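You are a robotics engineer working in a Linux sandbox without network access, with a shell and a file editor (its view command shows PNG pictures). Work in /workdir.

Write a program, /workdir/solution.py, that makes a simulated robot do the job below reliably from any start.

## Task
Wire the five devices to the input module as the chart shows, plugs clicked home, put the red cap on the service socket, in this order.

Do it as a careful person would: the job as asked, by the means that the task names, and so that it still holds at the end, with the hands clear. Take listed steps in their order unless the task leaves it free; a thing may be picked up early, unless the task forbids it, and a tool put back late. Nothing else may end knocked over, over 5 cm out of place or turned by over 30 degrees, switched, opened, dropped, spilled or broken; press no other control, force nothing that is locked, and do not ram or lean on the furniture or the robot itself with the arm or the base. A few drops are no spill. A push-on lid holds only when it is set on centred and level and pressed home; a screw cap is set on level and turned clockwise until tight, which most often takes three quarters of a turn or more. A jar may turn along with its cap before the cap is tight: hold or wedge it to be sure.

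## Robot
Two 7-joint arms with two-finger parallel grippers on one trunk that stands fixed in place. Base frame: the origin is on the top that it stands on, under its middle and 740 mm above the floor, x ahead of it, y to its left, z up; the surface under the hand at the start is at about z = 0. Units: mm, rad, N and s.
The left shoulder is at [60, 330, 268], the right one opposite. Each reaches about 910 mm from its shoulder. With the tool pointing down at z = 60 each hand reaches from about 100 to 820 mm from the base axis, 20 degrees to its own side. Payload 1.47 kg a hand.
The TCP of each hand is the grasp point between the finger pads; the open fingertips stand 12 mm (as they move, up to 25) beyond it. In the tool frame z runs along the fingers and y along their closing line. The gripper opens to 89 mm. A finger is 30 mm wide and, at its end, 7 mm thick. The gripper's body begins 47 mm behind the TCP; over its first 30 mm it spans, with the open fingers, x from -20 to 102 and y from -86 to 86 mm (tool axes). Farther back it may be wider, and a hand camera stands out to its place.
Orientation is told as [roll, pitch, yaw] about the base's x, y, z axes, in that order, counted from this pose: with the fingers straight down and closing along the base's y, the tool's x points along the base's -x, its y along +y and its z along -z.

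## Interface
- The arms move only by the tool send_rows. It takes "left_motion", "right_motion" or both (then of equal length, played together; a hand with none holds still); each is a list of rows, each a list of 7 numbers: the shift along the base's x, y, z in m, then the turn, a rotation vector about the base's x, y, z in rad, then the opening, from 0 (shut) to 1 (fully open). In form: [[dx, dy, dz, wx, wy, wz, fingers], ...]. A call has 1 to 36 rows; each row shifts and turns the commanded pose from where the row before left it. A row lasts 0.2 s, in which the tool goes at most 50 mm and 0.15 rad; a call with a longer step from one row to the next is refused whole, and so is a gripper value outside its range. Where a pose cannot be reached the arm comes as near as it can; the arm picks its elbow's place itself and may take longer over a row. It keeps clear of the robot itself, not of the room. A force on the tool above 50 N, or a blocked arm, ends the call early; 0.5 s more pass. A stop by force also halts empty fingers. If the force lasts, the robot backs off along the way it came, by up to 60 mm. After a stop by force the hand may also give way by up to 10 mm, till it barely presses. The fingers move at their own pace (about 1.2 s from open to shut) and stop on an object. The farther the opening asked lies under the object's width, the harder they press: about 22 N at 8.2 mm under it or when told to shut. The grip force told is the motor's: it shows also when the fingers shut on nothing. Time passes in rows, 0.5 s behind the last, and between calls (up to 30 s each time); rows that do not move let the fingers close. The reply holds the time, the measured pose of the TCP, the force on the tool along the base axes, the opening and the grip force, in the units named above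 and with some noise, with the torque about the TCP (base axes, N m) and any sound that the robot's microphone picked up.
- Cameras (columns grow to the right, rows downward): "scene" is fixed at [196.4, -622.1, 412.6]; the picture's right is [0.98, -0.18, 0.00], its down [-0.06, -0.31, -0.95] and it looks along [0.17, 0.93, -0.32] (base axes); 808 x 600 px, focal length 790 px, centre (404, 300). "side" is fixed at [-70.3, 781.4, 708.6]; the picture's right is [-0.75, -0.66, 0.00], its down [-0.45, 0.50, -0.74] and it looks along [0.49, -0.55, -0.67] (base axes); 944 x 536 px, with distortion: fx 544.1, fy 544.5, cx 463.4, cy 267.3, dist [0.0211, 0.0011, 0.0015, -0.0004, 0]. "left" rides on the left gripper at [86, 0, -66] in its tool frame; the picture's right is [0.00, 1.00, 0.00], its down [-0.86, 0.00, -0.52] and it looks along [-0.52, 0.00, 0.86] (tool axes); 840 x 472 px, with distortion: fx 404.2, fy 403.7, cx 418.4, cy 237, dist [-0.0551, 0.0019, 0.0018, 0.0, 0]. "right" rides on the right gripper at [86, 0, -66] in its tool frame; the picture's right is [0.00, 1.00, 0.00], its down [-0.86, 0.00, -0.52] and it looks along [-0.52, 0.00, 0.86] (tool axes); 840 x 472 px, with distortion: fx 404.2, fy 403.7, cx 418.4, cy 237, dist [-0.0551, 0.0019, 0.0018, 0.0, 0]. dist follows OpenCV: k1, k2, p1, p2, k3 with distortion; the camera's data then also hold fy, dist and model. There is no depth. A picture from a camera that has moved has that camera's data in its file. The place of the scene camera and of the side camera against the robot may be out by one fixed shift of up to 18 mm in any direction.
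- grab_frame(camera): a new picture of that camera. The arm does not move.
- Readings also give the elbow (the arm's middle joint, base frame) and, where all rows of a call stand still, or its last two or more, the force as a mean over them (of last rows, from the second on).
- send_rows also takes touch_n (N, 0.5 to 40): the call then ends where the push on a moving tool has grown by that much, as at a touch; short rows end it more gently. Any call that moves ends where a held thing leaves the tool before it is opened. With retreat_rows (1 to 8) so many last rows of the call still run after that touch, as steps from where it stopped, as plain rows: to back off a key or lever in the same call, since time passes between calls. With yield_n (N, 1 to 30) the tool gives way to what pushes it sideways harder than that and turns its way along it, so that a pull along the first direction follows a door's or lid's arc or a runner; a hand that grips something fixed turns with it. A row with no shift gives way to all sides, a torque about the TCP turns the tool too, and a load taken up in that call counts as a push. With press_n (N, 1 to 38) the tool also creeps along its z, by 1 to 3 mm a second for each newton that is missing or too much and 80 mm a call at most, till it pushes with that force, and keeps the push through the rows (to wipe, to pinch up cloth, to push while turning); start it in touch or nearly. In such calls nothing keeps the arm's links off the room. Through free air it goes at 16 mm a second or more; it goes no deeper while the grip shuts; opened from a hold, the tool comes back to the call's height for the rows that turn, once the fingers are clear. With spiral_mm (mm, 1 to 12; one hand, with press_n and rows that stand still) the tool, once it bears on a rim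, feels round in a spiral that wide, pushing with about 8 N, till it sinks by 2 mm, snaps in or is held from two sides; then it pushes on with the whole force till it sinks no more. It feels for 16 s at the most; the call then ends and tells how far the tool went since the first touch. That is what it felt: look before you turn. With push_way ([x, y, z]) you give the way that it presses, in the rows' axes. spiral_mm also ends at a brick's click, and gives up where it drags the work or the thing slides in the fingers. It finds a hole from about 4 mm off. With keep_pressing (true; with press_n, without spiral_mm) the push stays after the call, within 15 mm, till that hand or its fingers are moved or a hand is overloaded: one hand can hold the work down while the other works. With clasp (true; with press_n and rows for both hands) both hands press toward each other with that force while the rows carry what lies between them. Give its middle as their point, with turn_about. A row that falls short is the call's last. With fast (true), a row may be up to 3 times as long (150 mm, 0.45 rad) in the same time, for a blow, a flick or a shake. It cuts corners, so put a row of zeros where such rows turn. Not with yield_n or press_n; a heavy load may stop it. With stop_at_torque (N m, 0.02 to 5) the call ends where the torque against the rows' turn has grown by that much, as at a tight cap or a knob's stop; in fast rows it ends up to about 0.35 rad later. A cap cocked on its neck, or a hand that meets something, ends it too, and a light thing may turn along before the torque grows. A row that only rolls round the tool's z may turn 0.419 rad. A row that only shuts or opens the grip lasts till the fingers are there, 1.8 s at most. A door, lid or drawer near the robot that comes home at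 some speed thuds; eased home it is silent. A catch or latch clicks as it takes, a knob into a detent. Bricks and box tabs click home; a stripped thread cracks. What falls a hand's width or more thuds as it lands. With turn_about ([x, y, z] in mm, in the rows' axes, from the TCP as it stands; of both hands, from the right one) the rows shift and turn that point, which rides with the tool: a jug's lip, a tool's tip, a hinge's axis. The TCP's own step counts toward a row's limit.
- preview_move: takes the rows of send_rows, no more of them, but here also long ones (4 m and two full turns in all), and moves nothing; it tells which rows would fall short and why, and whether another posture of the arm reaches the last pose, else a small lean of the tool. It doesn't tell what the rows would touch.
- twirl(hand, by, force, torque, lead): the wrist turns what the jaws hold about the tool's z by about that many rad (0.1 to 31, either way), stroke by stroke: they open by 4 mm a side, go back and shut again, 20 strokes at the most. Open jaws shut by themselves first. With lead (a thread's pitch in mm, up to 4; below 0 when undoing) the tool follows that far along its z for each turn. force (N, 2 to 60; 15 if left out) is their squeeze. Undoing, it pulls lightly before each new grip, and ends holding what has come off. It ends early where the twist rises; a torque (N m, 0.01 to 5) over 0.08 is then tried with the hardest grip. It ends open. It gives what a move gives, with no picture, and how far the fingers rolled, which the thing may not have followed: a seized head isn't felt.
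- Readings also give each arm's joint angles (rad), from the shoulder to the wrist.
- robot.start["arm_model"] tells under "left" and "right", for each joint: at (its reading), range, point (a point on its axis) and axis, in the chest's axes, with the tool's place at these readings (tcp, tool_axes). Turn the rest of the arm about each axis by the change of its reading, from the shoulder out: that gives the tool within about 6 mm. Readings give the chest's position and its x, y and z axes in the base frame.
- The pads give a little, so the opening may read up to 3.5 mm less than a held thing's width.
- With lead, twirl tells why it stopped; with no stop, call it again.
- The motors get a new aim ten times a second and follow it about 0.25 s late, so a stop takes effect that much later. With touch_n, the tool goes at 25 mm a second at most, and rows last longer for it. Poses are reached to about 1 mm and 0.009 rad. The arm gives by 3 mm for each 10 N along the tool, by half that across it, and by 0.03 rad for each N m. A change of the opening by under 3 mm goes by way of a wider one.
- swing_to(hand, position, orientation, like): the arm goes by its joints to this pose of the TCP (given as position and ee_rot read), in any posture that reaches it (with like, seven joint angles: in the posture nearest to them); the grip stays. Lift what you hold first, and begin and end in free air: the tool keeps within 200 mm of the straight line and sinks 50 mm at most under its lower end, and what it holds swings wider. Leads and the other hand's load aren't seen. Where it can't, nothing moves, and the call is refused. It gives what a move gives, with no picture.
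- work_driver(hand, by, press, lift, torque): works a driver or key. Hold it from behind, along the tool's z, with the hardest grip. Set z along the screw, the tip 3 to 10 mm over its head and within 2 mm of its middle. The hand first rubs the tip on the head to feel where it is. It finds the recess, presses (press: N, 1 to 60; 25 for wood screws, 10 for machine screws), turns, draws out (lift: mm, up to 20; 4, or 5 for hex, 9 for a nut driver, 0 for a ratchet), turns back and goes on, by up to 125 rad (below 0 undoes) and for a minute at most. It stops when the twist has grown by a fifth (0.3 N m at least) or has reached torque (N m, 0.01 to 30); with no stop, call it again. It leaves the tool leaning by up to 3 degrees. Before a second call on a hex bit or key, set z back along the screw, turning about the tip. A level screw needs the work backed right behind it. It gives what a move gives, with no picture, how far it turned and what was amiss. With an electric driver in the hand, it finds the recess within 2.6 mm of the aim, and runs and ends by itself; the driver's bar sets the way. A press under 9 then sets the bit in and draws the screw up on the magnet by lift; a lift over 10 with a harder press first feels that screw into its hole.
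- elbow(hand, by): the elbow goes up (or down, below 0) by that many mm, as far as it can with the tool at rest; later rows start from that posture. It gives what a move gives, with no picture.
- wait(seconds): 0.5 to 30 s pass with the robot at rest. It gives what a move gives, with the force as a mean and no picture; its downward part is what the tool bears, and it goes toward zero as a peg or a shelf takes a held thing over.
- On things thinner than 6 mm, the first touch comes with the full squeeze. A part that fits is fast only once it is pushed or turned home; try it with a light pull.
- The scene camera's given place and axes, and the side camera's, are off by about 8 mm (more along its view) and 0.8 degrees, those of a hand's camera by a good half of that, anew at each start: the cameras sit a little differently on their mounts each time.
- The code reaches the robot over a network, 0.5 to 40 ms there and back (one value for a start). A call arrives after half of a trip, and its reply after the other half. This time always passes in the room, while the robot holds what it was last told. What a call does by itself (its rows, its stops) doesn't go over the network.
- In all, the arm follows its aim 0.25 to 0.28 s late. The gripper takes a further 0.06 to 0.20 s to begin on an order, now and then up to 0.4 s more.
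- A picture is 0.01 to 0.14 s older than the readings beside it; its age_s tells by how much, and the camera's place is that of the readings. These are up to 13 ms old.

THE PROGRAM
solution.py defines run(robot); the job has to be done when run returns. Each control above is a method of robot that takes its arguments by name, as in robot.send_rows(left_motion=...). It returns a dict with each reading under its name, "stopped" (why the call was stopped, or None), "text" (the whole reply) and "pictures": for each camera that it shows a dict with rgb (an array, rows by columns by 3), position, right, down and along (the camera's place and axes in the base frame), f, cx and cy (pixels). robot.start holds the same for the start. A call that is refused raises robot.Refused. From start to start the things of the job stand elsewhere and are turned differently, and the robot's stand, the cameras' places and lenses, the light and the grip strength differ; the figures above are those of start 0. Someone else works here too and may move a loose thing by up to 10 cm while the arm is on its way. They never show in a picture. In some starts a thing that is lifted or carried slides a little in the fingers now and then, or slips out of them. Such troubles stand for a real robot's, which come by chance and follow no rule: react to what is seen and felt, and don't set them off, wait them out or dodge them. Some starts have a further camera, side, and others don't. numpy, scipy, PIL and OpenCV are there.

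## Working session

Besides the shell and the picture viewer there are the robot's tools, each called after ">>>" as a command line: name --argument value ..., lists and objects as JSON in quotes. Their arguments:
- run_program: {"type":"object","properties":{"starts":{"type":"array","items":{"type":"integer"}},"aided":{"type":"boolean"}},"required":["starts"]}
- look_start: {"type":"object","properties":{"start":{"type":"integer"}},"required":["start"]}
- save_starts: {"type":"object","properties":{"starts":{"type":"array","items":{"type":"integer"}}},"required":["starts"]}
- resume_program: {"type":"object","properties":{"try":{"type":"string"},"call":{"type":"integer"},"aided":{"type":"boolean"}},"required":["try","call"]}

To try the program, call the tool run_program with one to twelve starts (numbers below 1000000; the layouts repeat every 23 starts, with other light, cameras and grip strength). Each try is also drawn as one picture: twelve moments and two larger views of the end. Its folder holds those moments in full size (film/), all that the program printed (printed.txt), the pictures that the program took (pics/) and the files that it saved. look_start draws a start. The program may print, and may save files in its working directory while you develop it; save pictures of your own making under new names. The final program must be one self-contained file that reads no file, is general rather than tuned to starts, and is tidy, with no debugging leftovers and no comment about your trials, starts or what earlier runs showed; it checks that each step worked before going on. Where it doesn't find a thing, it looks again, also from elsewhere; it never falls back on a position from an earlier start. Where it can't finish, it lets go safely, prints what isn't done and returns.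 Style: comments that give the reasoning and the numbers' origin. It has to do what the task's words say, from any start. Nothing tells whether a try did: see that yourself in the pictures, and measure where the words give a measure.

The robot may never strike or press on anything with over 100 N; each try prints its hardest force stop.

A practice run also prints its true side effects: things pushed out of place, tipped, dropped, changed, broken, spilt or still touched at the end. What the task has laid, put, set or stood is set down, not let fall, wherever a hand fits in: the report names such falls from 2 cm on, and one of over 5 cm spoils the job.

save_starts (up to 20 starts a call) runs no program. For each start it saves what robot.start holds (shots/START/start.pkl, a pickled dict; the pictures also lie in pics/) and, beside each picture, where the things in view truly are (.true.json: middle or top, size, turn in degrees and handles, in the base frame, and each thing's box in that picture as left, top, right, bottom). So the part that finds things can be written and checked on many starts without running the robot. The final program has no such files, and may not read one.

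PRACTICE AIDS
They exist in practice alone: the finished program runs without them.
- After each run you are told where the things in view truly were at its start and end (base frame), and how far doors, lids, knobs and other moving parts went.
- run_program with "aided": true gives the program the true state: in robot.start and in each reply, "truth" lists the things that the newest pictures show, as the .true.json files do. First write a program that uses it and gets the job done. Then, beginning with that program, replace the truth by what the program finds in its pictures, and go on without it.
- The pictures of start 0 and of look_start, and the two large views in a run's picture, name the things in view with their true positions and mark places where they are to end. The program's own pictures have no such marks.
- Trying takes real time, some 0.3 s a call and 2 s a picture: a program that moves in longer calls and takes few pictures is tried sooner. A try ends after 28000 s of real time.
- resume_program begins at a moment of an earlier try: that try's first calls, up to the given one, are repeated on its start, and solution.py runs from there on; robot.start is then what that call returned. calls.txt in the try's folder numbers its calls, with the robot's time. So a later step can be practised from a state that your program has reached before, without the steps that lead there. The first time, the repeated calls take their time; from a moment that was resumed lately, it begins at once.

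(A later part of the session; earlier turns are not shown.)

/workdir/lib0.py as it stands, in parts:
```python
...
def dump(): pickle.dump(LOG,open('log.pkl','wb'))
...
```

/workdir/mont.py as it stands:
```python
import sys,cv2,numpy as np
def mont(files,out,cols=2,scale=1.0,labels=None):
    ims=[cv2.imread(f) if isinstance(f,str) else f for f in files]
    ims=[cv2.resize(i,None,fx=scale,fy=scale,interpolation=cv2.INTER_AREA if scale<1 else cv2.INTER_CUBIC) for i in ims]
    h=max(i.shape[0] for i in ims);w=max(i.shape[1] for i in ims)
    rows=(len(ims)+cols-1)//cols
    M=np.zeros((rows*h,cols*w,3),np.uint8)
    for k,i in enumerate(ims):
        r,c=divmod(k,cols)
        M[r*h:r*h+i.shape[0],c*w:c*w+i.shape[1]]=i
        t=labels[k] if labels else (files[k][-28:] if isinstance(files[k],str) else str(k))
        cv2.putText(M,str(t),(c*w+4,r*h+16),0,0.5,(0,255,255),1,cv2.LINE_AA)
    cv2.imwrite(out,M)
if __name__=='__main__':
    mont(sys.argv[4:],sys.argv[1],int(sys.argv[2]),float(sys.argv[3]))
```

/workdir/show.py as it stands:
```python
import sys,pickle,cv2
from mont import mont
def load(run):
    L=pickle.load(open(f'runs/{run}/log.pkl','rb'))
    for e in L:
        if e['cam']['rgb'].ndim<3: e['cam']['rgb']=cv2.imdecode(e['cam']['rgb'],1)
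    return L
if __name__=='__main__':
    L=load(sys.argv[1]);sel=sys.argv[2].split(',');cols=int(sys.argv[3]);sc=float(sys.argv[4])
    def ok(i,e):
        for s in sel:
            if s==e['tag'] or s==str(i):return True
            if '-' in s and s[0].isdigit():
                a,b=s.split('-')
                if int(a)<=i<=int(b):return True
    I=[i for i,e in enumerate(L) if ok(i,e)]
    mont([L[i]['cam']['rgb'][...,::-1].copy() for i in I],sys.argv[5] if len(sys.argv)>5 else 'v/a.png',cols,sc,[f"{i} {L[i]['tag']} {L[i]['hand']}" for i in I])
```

View /workdir/v/a.png

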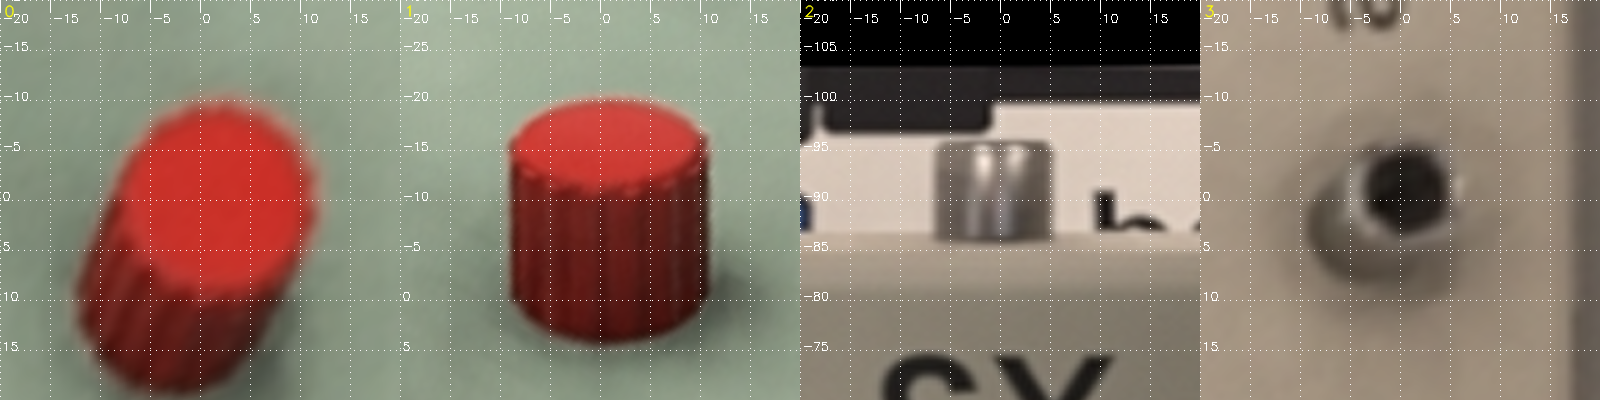

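```bash
cd /workdir; df -h . | tail -1; mkdir -p src; cat > src/10_head.py <<'E'
"""Wire five devices to the input module as the chart shows, then cap the service socket.

Each hand first finds the row of sockets and calibrates its camera on them. All further work
is done in the station's frame: origin on the table under socket X3, x into the sockets, y to
the left along the row, z up. Units are mm and N; angles are degrees unless they are joints.
"""
import functools
import itertools
from dataclasses import dataclass

import cv2
import numpy as np
from scipy.optimize import least_squares
from scipy.spatial.transform import Rotation

# ---------------------------------------------------------------- the job and its parts

# The wiring chart: each lead with its socket on the module and its device.
CHART = {
    "yellow": ("X1", "RIDEAU"),
    "orange": ("X2", "VOYANT"),
    "purple": ("X3", "CAPTEUR"),
    "black": ("X4", "CAMERA"),
    "blue": ("X5", "PORTE"),
}

# The module and the devices are screwed down in one row with their faces flush. Their
# measures were triangulated from hand-camera pictures; where the row stands is found anew.
SOCKET_Y = {"RIDEAU": 290, "CAPTEUR": 200, "X1": 100, "X2": 50, "X3": 0, "X4": -50, "X5": -100,
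            "VOYANT": -190, "CAMERA": -270, "PORTE": -350}
SOCKET_Z = 46.0
HOLE_R = 4.6
HOUSINGS = (  # middle y, half width, height; all are about 46 deep
    (290, 18, 208), (200, 17, 119), (0, 131, 87), (-190, 20, 137), (-270, 23, 122), (-350, 17, 110))
HOUSING_DEPTH = 46
FOOT_MARGIN = (4, 15, 4)  # the foot plates: how far they stand out ahead and sideways, their height
SERVICE_TOP = np.array([22.0, 0.0, 95.0])
SERVICE_LENGTH = 10.0

# A plug is a solid of revolution. Places along its axis count from its middle toward the nose.
TAIL, NECK, SHOULDER, NUT, NUT_FRONT, NOSE = -28.5, -19.5, -15.5, 5.5, 17.5, 28.5
TAIL_R, NECK_R, BODY_R, NUT_R, NOSE_R, CABLE_R = 3.3, 4.2, 7.25, 7.5, 4.4, 2.2
CABLE_LENGTH = 355.0
CAP_R, CAP_HEIGHT = 10.0, 15.0

# Hues, with the half width of the window, after the table's colour is scaled to TABLE_RGB.
TABLE_RGB = np.array([0.88, 1.0, 0.86], np.float32)
HUES = {"red": (2, 11), "orange": (22, 10), "yellow": (46, 13), "blue": (218, 20), "purple": (280, 30)}

AHEAD, LEFT, UP = np.eye(3)


class Trouble(Exception):
    """A step did not work out; the caller may try it afresh."""


def unit(v):
    return v / np.linalg.norm(v, axis=-1, keepdims=True)


def turn(axis, degrees):
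    return Rotation.from_rotvec(np.radians(degrees) * np.asarray(axis, float)).as_matrix()


def ramp(value, zero, one):
    return np.clip((value - zero) / (one - zero), 0, 1)


def socket_point(name):
    return np.array([0.0, SOCKET_Y[name], SOCKET_Z])


@dataclass
class Plug:
    """Where a plug is: its middle and the unit vector toward its nose."""
    centre: np.ndarray
    axis: np.ndarray
    score: float = 0.0

    @property
    def heading(self):
        return np.degrees(np.arctan2(self.axis[1], self.axis[0]))

    @property
    def pitch(self):
        """Above zero with the nose up."""
        return np.degrees(np.arcsin(self.axis[2]))

    def at(self, s):
        return self.centre + s * self.axis


def seated(socket):
    """A plug that is home has its nut against the face."""
    return Plug(socket_point(socket) - NUT_FRONT * AHEAD, AHEAD)


E
cat > src/20_view.py <<'E'
# ---------------------------------------------------------------- pictures

CAMERA_IN_TOOL = np.array([86.0, 0.0, -66.0])
CAMERA_AXES_IN_TOOL = turn(LEFT, -31.16) @ turn(UP, 90)  # columns: right, down, along


def box_corners(xs, ys, zs):
    return np.array(list(itertools.product(xs, ys, zs)), float)


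class View:
    """A hand camera's picture with the camera's corrected place in the station's frame."""

    def __init__(self, picture, gap, calibration):
        self.rgb = picture["rgb"].astype(np.float32)
        self.gap = gap
        self.focal = np.array([picture["f"], picture.get("fy", picture["f"])])
        self.middle = np.array([picture["cx"], picture["cy"]])
        self.dist = np.array(picture.get("dist", np.zeros(5)), float)
        self.told_eye = np.array(picture["position"], float)
        axes = np.array([picture["right"], picture["down"], picture["along"]]).T
        self.told_axes = Rotation.from_matrix(axes).as_matrix()
        self.maps = {}
        self.place(calibration)

    def place(self, calibration):
        """Apply a calibration: mount shift (3), mount turn (3), station origin (3), station yaw."""
        to_station = turn(UP, -calibration[9])
        told_eye = to_station @ (self.told_eye - calibration[6:9])
        told_axes = to_station @ self.told_axes
        self.eye = told_eye + told_axes @ calibration[:3]
        self.axes = told_axes @ turn(calibration[3:6], 1)
        self.tool_axes = told_axes @ CAMERA_AXES_IN_TOOL.T
        self.tcp = told_eye - self.tool_axes @ CAMERA_IN_TOOL

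    def project(self, points):
        q = (points - self.eye) @ self.axes
        depth = np.maximum(q[..., 2], 1.0)
        # The lens model folds back far outside the picture, so such points are held off it.
        x, y = np.clip(q[..., 0] / depth, -2, 2), np.clip(q[..., 1] / depth, -1.2, 1.2)
        k1, k2, p1, p2, k3 = self.dist
        r2 = x * x + y * y
        radial = 1 + r2 * (k1 + r2 * (k2 + r2 * k3))
        bent = np.stack([x * radial + 2 * p1 * x * y + p2 * (r2 + 2 * x * x),
                         y * radial + p1 * (r2 + 2 * y * y) + 2 * p2 * x * y], -1)
        return bent * self.focal + self.middle

    def sample(self, image, points):
        """The image's values where these points appear; zero outside the picture."""
        pixels = self.project(points).astype(np.float32)
        grid = pixels.reshape(-1, pixels.shape[-2], 2)
        values = cv2.remap(image, grid, None, cv2.INTER_LINEAR)
        return values.reshape(points.shape[:-1] + image.shape[2:])

    def slide_to_height(self, point, z):
        """The point at height z that hides, or is hidden by, the given one."""
        return self.eye + (point - self.eye) * (z - self.eye[2]) / (point[2] - self.eye[2])

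    def outline(self, corners, margin=0):
        """Mask of the picture that a convex solid covers."""
        mask = np.zeros(self.rgb.shape[:2], np.uint8)
        hull = cv2.convexHull(self.project(corners).round().astype(np.int32))
        cv2.fillConvexPoly(mask, hull, 1)
        if margin:
            cv2.polylines(mask, [hull], True, 1, 2 * margin)
        return mask > 0

    @functools.cached_property
    def open_view(self):
        """1 where the hand's own fingers do not hide the scene."""
        hidden = np.zeros(self.rgb.shape[:2], bool)
        tip = fingertip_reach(self.gap)
        for side in (-1, 1):
            inner = self.gap / 2 - 1
            pad = box_corners((-16, 16), (side * inner, side * (inner + 12)), (tip, tip - 40))
            link = box_corners((-15, 15), (side * inner, side * (inner + 24)), (tip - 33, tip - 70))
            for part in (pad, link):
                hidden |= self.outline(self.tcp + part @ self.tool_axes.T, 3)
        return (~hidden).astype(np.float32)

    @functools.cached_property
    def open_table(self):
        """1 where neither the fingers nor the housings, which share the leads' colours, show."""
        hidden = self.open_view == 0
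        for y, half, height in HOUSINGS:
            for z in range(0, height, 30):  # in slices, as the lens bends long edges
                for edge in np.arange(y - half, y + half, 45):
                    hidden |= self.outline(box_corners(
                        (0, HOUSING_DEPTH), (edge, min(edge + 45, y + half)), (z, min(z + 30, height))), 1)
        return (~hidden).astype(np.float32)

    @functools.cached_property
    def grey(self):
        return self.rgb.mean(2)

    @functools.cached_property
    def balanced(self):
        """The picture scaled so that the green table top has the colour TABLE_RGB."""
        red, green, blue = self.rgb[::4, ::4].reshape(-1, 3).T
        table = (green > 1.02 * red) & (green > 1.05 * blue) & (green > 50)
        if table.sum() < 200:
            raise Trouble("the table is not in the picture")
        return self.rgb * TABLE_RGB / np.float32([np.median(c[table]) for c in (red, green, blue)])

    @functools.cached_property
    def hsv(self):
        return cv2.split(cv2.cvtColor(cv2.GaussianBlur(self.balanced, (0, 0), 0.6), cv2.COLOR_RGB2HSV))

    def colour(self, name):
        """How much each pixel looks like this colour, from 0 to 1."""
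        if name not in self.maps:
            hue, saturation, value = self.hsv
            if name == "black":
                # Black plastic has under 0.4 of the table's brightness, shadows have over 0.55.
                likeness = ramp(value, 0.66, 0.36) * ramp(saturation * value, 0.2, 0.12)
            elif name == "table":
                # Shadows keep the table's ratios of red and blue to green.
                tint = np.log((self.balanced + 0.03) / (TABLE_RGB + 0.03))
                tint = cv2.GaussianBlur(tint[..., ::2] - tint[..., 1:2], (0, 0), 0.8)
                likeness = ramp(np.linalg.norm(tint, axis=2), 0.24, 0.1) * ramp(value, 0.33, 0.5)
            else:
                middle, half = HUES[name]
                off = np.abs((hue - middle + 180) % 360 - 180)
                full = 0.55 if name == "purple" else 0.75  # the saturation of the plastic
                likeness = (ramp(off, 1.3 * half, 0.8 * half)
                            * ramp(saturation * value / (value + 0.03), 0.35 * full, 0.9 * full))
            self.maps[name] = likeness.astype(np.float32)
        return self.maps[name]


def fingertip_reach(gap):
    """How far the fingertips stand beyond the TCP; the fingers swing forward as they shut."""
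    return 24.5 - 12.5 * (gap / 89) ** 2.3


def plane_grid(origin, along_rows, rows, along_columns, columns):
    return (np.asarray(origin, float) + np.asarray(rows)[:, None, None] * along_rows
            + np.asarray(columns)[None, :, None] * along_columns)


def peaks(response, floor, spacing):
    """Rows and columns of the local maxima above a floor, the strongest first."""
    top = cv2.dilate(response, np.ones((2 * spacing + 1, 2 * spacing + 1), np.uint8))
    rows, columns = np.nonzero((response >= top) & (response > floor))
    found = []
    for k in np.argsort(-response[rows, columns]):
        if all(max(abs(rows[k] - r), abs(columns[k] - c)) > spacing for r, c in found):
            found.append((rows[k], columns[k]))
    return found


# ---------------------------------------------------------------- sockets and calibration

def hole_contrast(view, points):
    """How much brighter than a point of the face its rim is, in the rim's darkest direction."""
    angles = np.radians(np.arange(0, 360, 45))[:, None]
    around = np.cos(angles) * LEFT + np.sin(angles) * UP
    at = lambda radius: np.array([view.sample(view.grey, points + radius * a) for a in around])
    inside = at(2.3).mean(0)
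    rim = np.maximum(at(5.3), at(6.5)).min(0)
    seen = np.min([view.sample(view.open_view, points + 7 * a) for a in around], 0)
    return (seen * (rim - inside) / (rim + inside + 10)).astype(np.float32)


def centre_hole(view, point):
    """The middle of the hole near this point of the face, from a circle fitted to its edge."""
    angles = np.radians(np.arange(0, 360, 15))
    around = np.cos(angles)[:, None] * LEFT + np.sin(angles)[:, None] * UP
    radii = np.arange(2.8, 6.5, 0.1)
    terms = np.c_[around[:, 1:], np.ones(len(angles))]
    for _ in range(3):
        profile = view.sample(view.grey, point + around[:, None] * radii[:, None])
        edge = radii[np.gradient(cv2.blur(profile, (7, 1)), axis=1).argmax(1)]
        dy, dz, radius = fit = np.linalg.lstsq(terms, edge, rcond=None)[0]
        point = point + dy * LEFT + dz * UP
    is_round = np.std(edge - terms @ fit) < 0.35 and abs(radius - HOLE_R) < 0.8
    return point if is_round else None


def find_hole(view, socket, reach):
    """Where this socket's hole shows on the face, if it does within reach of its expected place."""
    offsets = np.arange(-reach, reach + 0.1, 0.5)
    grid = plane_grid(socket_point(socket), UP, offsets, LEFT, offsets)
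    contrast = hole_contrast(view, grid)
    best = np.unravel_index(contrast.argmax(), contrast.shape)
    return centre_hole(view, grid[best]) if contrast[best] > 0.12 else None


def match_socket_row(view):
    """Shift and yaw that lay the row of sockets on the holes seen, or None.

    The view's frame need only be roughly the station's: holes are sought on a wide band of its
    face plane and then slid along their rays to the known height of the sockets.
    """
    grid = plane_grid((0, 0, 0), UP, np.arange(-20.0, 110), LEFT, np.arange(-600.0, 600))
    found = peaks(hole_contrast(view, grid), 0.15, 6)[:30]
    holes = np.array([complex(*view.slide_to_height(grid[k], SOCKET_Z)[:2]) for k in found])
    row = 1j * np.array(list(SOCKET_Y.values()))
    best_count, best = 5.5, None  # the module's five holes alone would match one place off, too
    for a, b in itertools.permutations(holes, 2):
        for u, v in itertools.combinations(row, 2):
            factor = (a - b) / (u - v)
            if abs(abs(factor) - 1) < 0.08 and abs(np.angle(factor)) < 0.3:
                misses = np.abs(a + factor * (row - u) - holes[:, None]).min(0)
                count = ramp(misses, 8, 3).sum()
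                if count > best_count:
                    best_count, best = count, (a - factor * u, np.degrees(np.angle(factor)))
    return None if best is None else (np.array([best[0].real, best[0].imag, 0]), best[1])


def adjust(calibration, sightings):
    """Camera mount and station place that best explain all holes seen, with the rms in px."""
    def misses(guess):
        out = []
        for view, points, pixels in sightings:
            view.place(guess)
            out.append((view.project(points) - pixels).ravel())
        # Weak priors, for 0.3 px of noise: mounts are off by about 5 mm and 0.5 degrees, and
        # the station stands on the robot's own top.
        return np.concatenate(out + [guess[:3] * 0.3 / 5, guess[3:6] * 0.3 / 0.5, guess[8:9] * 0.3 / 2])

    fit = least_squares(misses, calibration, loss="soft_l1", f_scale=0.5)
    return fit.x, np.sqrt(np.mean(misses(fit.x) ** 2))


def sight_sockets(view, reach):
    """(view, points, pixels) of the holes that show, for adjust()."""
    holes = {name: find_hole(view, name, reach) for name in SOCKET_Y}
    names = [name for name in holes if holes[name] is not None]
    return (view, np.array([socket_point(name) for name in names]).reshape(-1, 3),
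            view.project(np.array([holes[name] for name in names]).reshape(-1, 3)))


E
cat > t_cal.py <<'E'
import glob,sys,pickle,time
exec(''.join(open(f).read() for f in sorted(glob.glob('src/[12]*.py'))))
from show import load
np.set_printoptions(precision=2,suppress=True,linewidth=200)
def calib(L,hand,verbose=False):
    cal=np.array([0,0,0,0,0,0,430,0,0,0.]);S=[]
    for e in L:
        if e['tag']=='cal' and e['hand']==hand:
            t=time.time();v=View(e['cam'],e['opening'],cal)
            if not S:
                m=match_socket_row(v)
                if verbose:print('row',m)
                if m is None:
                    cal[7]=[t for t in e['truth'] if 'service' in t['name']][0]['centre'][1]
                else: cal[6:9]+=m[0];cal[9]=m[1]
                v.place(cal)
            S.append(sight_sockets(v,12 if len(S)<3 else 5));cal,rms=adjust(cal,S)
            if verbose:print(hand,len(S[-1][1]),cal,round(rms,2),round(time.time()-t,2))
    return cal
if __name__=='__main__':
  C={}
  for r in sys.argv[1:]:
    L=load(r)
    for h in ('left','right'):C[r,h]=calib(L,h,True)
  pickle.dump(C,open('cal006.pkl','wb'))
  e=L[3];v=View(e['cam'],e['opening'],C[r,e['hand']]);print(v.tcp+C[r,e['hand']][6:9],e['p'],v.tool_axes,e['R'])
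  from mont import mont
  ims=[]
  for i in (0,3,10,11):
    e=L[i];v=View(e['cam'],e['opening'],C[r,e['hand']]);ims.append((v.rgb[...,::-1]*(.4+.3*v.open_view+.3*v.open_table)[...,None]+60*(1-v.open_view)[...,None]).clip(0,255).astype(np.uint8))
  mont(ims,'v/a.png',2)
E
python3 t_cal.py 006_start0 006_start17 006_start10 006_start1
```

```text
/dev/vda        252G  1.9G   80G   3% /
row (array([ -3.74, 250.04,   0.  ]), np.float64(-0.9842026230848742))
left 7 [  0.01   0.89  -1.1   -0.06  -0.46  -0.35 428.98 244.89  -0.22  -0.24] 0.09 1.28
left 4 [  3.66   1.54   0.21  -0.14  -0.28  -0.57 430.86 249.7   -0.42   0.03] 0.1 0.23
left 5 [  3.48   1.28   0.4   -0.18  -0.3   -0.5  430.82 249.39  -0.63  -0.05] 0.1 0.24
left 5 [  3.47   1.39   0.3   -0.16  -0.3   -0.51 430.82 249.43  -0.54  -0.04] 0.09 0.15
left 5 [  3.34   0.85   0.55  -0.21  -0.35  -0.43 430.66 249.09  -0.95  -0.12] 0.16 0.17
row (array([  7.31, 263.41,   0.  ]), np.float64(0.7021693685229833))
right 6 [ -0.01  -3.28   4.19   0.2   -0.01  -0.01 428.43 252.4    0.79   0.35] 0.1 1.24
right 2 [ -0.47  -3.79   2.94   0.35  -0.09   0.06 427.29 251.46   0.76   0.26] 0.09 0.22
right 4 [ -0.87  -5.22   4.08   0.25  -0.16   0.25 428.28 250.59  -0.46   0.03] 0.13 0.24
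right 3 [ -0.78  -5.07   3.97   0.26  -0.18   0.26 428.42 250.54  -0.32   0.02] 0.14 0.14
right 3 [ -0.92  -5.25   4.17   0.26  -0.23   0.32 428.86 250.2   -0.58  -0.05] 0.16 0.16
row (array([  0., 252.,   0.]), np.float64(0.0))
left 6 [ -0.     0.8   -0.99  -0.05  -0.16  -0.13 433.02 250.38  -0.2    0.15] 0.05 0.65
left 4 [  0.03  -3.69  -3.63  -0.28  -0.06  -0.25 428.75 251.08   0.01   0.3 ] 0.08 0.16
left 5 [ -1.54  -4.67  -2.25  -0.2   -0.07  -0.2  428.42 249.47  -1.95   0.23] 0.13 0.14
left 6 [ -1.65  -4.71  -2.01  -0.21  -0.11  -0.15 428.52 249.08  -2.1    0.17] 0.12 0.09
left 4 [ -1.55  -4.28  -1.19  -0.32  -0.35   0.08 429.33 247.74  -1.85  -0.14] 0.17 0.12
row (array([ -3.51, 242.57,   0.  ]), np.float64(-0.5669877655221842))
right 6 [  0.     1.79  -2.24  -0.11  -0.07  -0.06 430.49 246.08  -0.45  -0.4 ] 0.07 0.65
right 2 [  2.89   4.4   -0.84   0.1   -0.1   -0.01 432.96 248.75  -0.77  -0.45] 0.09 0.15
right 3 [  3.23   4.3   -2.42   0.31   0.23  -0.46 428.3  251.33  -0.59   0.13] 0.11 0.17
right 3 [  3.23   3.53  -1.82   0.26   0.19  -0.43 428.55 251.19  -1.48   0.1 ] 0.12 0.09
right 4 [  3.06   4.51  -2.38   0.33   0.17  -0.38 428.89 250.92  -0.57   0.03] 0.15 0.1
row None
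left 5 [ -0.    -0.79   0.98   0.05  -0.09  -0.07 420.96   2.63   0.2    0.1 ] 0.04 0.73
left 5 [ -1.58   6.73   6.31   0.28  -0.01  -0.17 429.59   1.71   0.08   0.25] 0.14 0.18
left 3 [ -1.95   6.91   7.03   0.3   -0.14  -0.07 429.64   0.55  -0.33   0.09] 0.13 0.16
left 4 [ -2.11   7.54   6.46   0.3   -0.16  -0.02 429.49   0.34   0.54   0.03] 0.17 0.1
left 4 [ -2.07   6.94   6.94   0.28  -0.1   -0.06 429.72   0.6   -0.17   0.09] 0.19 0.14
row (array([-2.34, -5.46,  0.  ]), np.float64(0.0))
right 6 [ -0.01   1.06  -1.31  -0.07   0.13   0.1  430.95  -3.23  -0.27   0.04] 0.07 0.67
right 3 [  2.48   1.26  -1.67   0.1    0.13   0.12 430.32  -0.75  -0.51   0.02] 0.08 0.15
right 4 [  2.32   1.5   -2.25   0.19   0.24  -0.05 429.32  -0.13  -0.43   0.24] 0.13 0.16
right 5 [  1.83   1.5   -2.21   0.2    0.19   0.09 429.8   -0.93  -0.47   0.06] 0.14 0.13
right 4 [  1.88   1.33  -2.16   0.18   0.19   0.08 429.79  -0.9   -0.58   0.05] 0.15 0.1
row (array([ -2.36, 101.5 ,   0.  ]), np.float64(0.0))
left 7 [ -0.01   3.21  -4.08  -0.21   0.15   0.13 436.53 100.54  -0.78   0.06] 0.09 0.72
left 4 [ -1.5   -1.1   -8.28  -0.15   0.18   0.1  430.34  99.23  -0.44   0.1 ] 0.11 0.17
left 4 [ -1.26  -0.56  -9.1   -0.1    0.26   0.01 430.24  99.99   0.25   0.22] 0.13 0.16
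left 5 [ -1.43  -1.46  -8.41  -0.13   0.27   0.02 430.15  99.93  -0.78   0.2 ] 0.15 0.12
left 5 [ -1.31  -1.32  -8.53  -0.13   0.28  -0.   430.17 100.06  -0.6    0.21] 0.18 0.09
row (array([  3.92, 104.47,   0.  ]), np.float64(-0.46218305146333466))
right 6 [  0.    -2.39   3.03   0.15  -0.16  -0.13 427.    98.95   0.6   -0.3 ] 0.08 0.7
right 3 [  0.97   0.33   5.75   0.08  -0.14  -0.15 431.   100.     0.43  -0.27] 0.09 0.17
right 4 [ -0.11  -0.27   5.54   0.3    0.11  -0.48 428.58 100.6   -0.74   0.16] 0.13 0.14
right 5 [ -0.1   -0.02   5.26   0.32   0.15  -0.51 428.32 100.78  -0.32   0.22] 0.18 0.09
right 5 [ -0.14  -0.29   5.39   0.29   0.07  -0.45 428.6  100.41  -0.54   0.12] 0.19 0.1
[328.43 -51.61  89.05] [330.2 -52.5  88.8] [[-0.86  0.    0.5 ]
 [ 0.    1.    0.  ]
 [-0.5   0.   -0.86]] [[-0.86 -0.    0.5 ]
 [-0.    1.    0.  ]
 [-0.5   0.   -0.86]]
```

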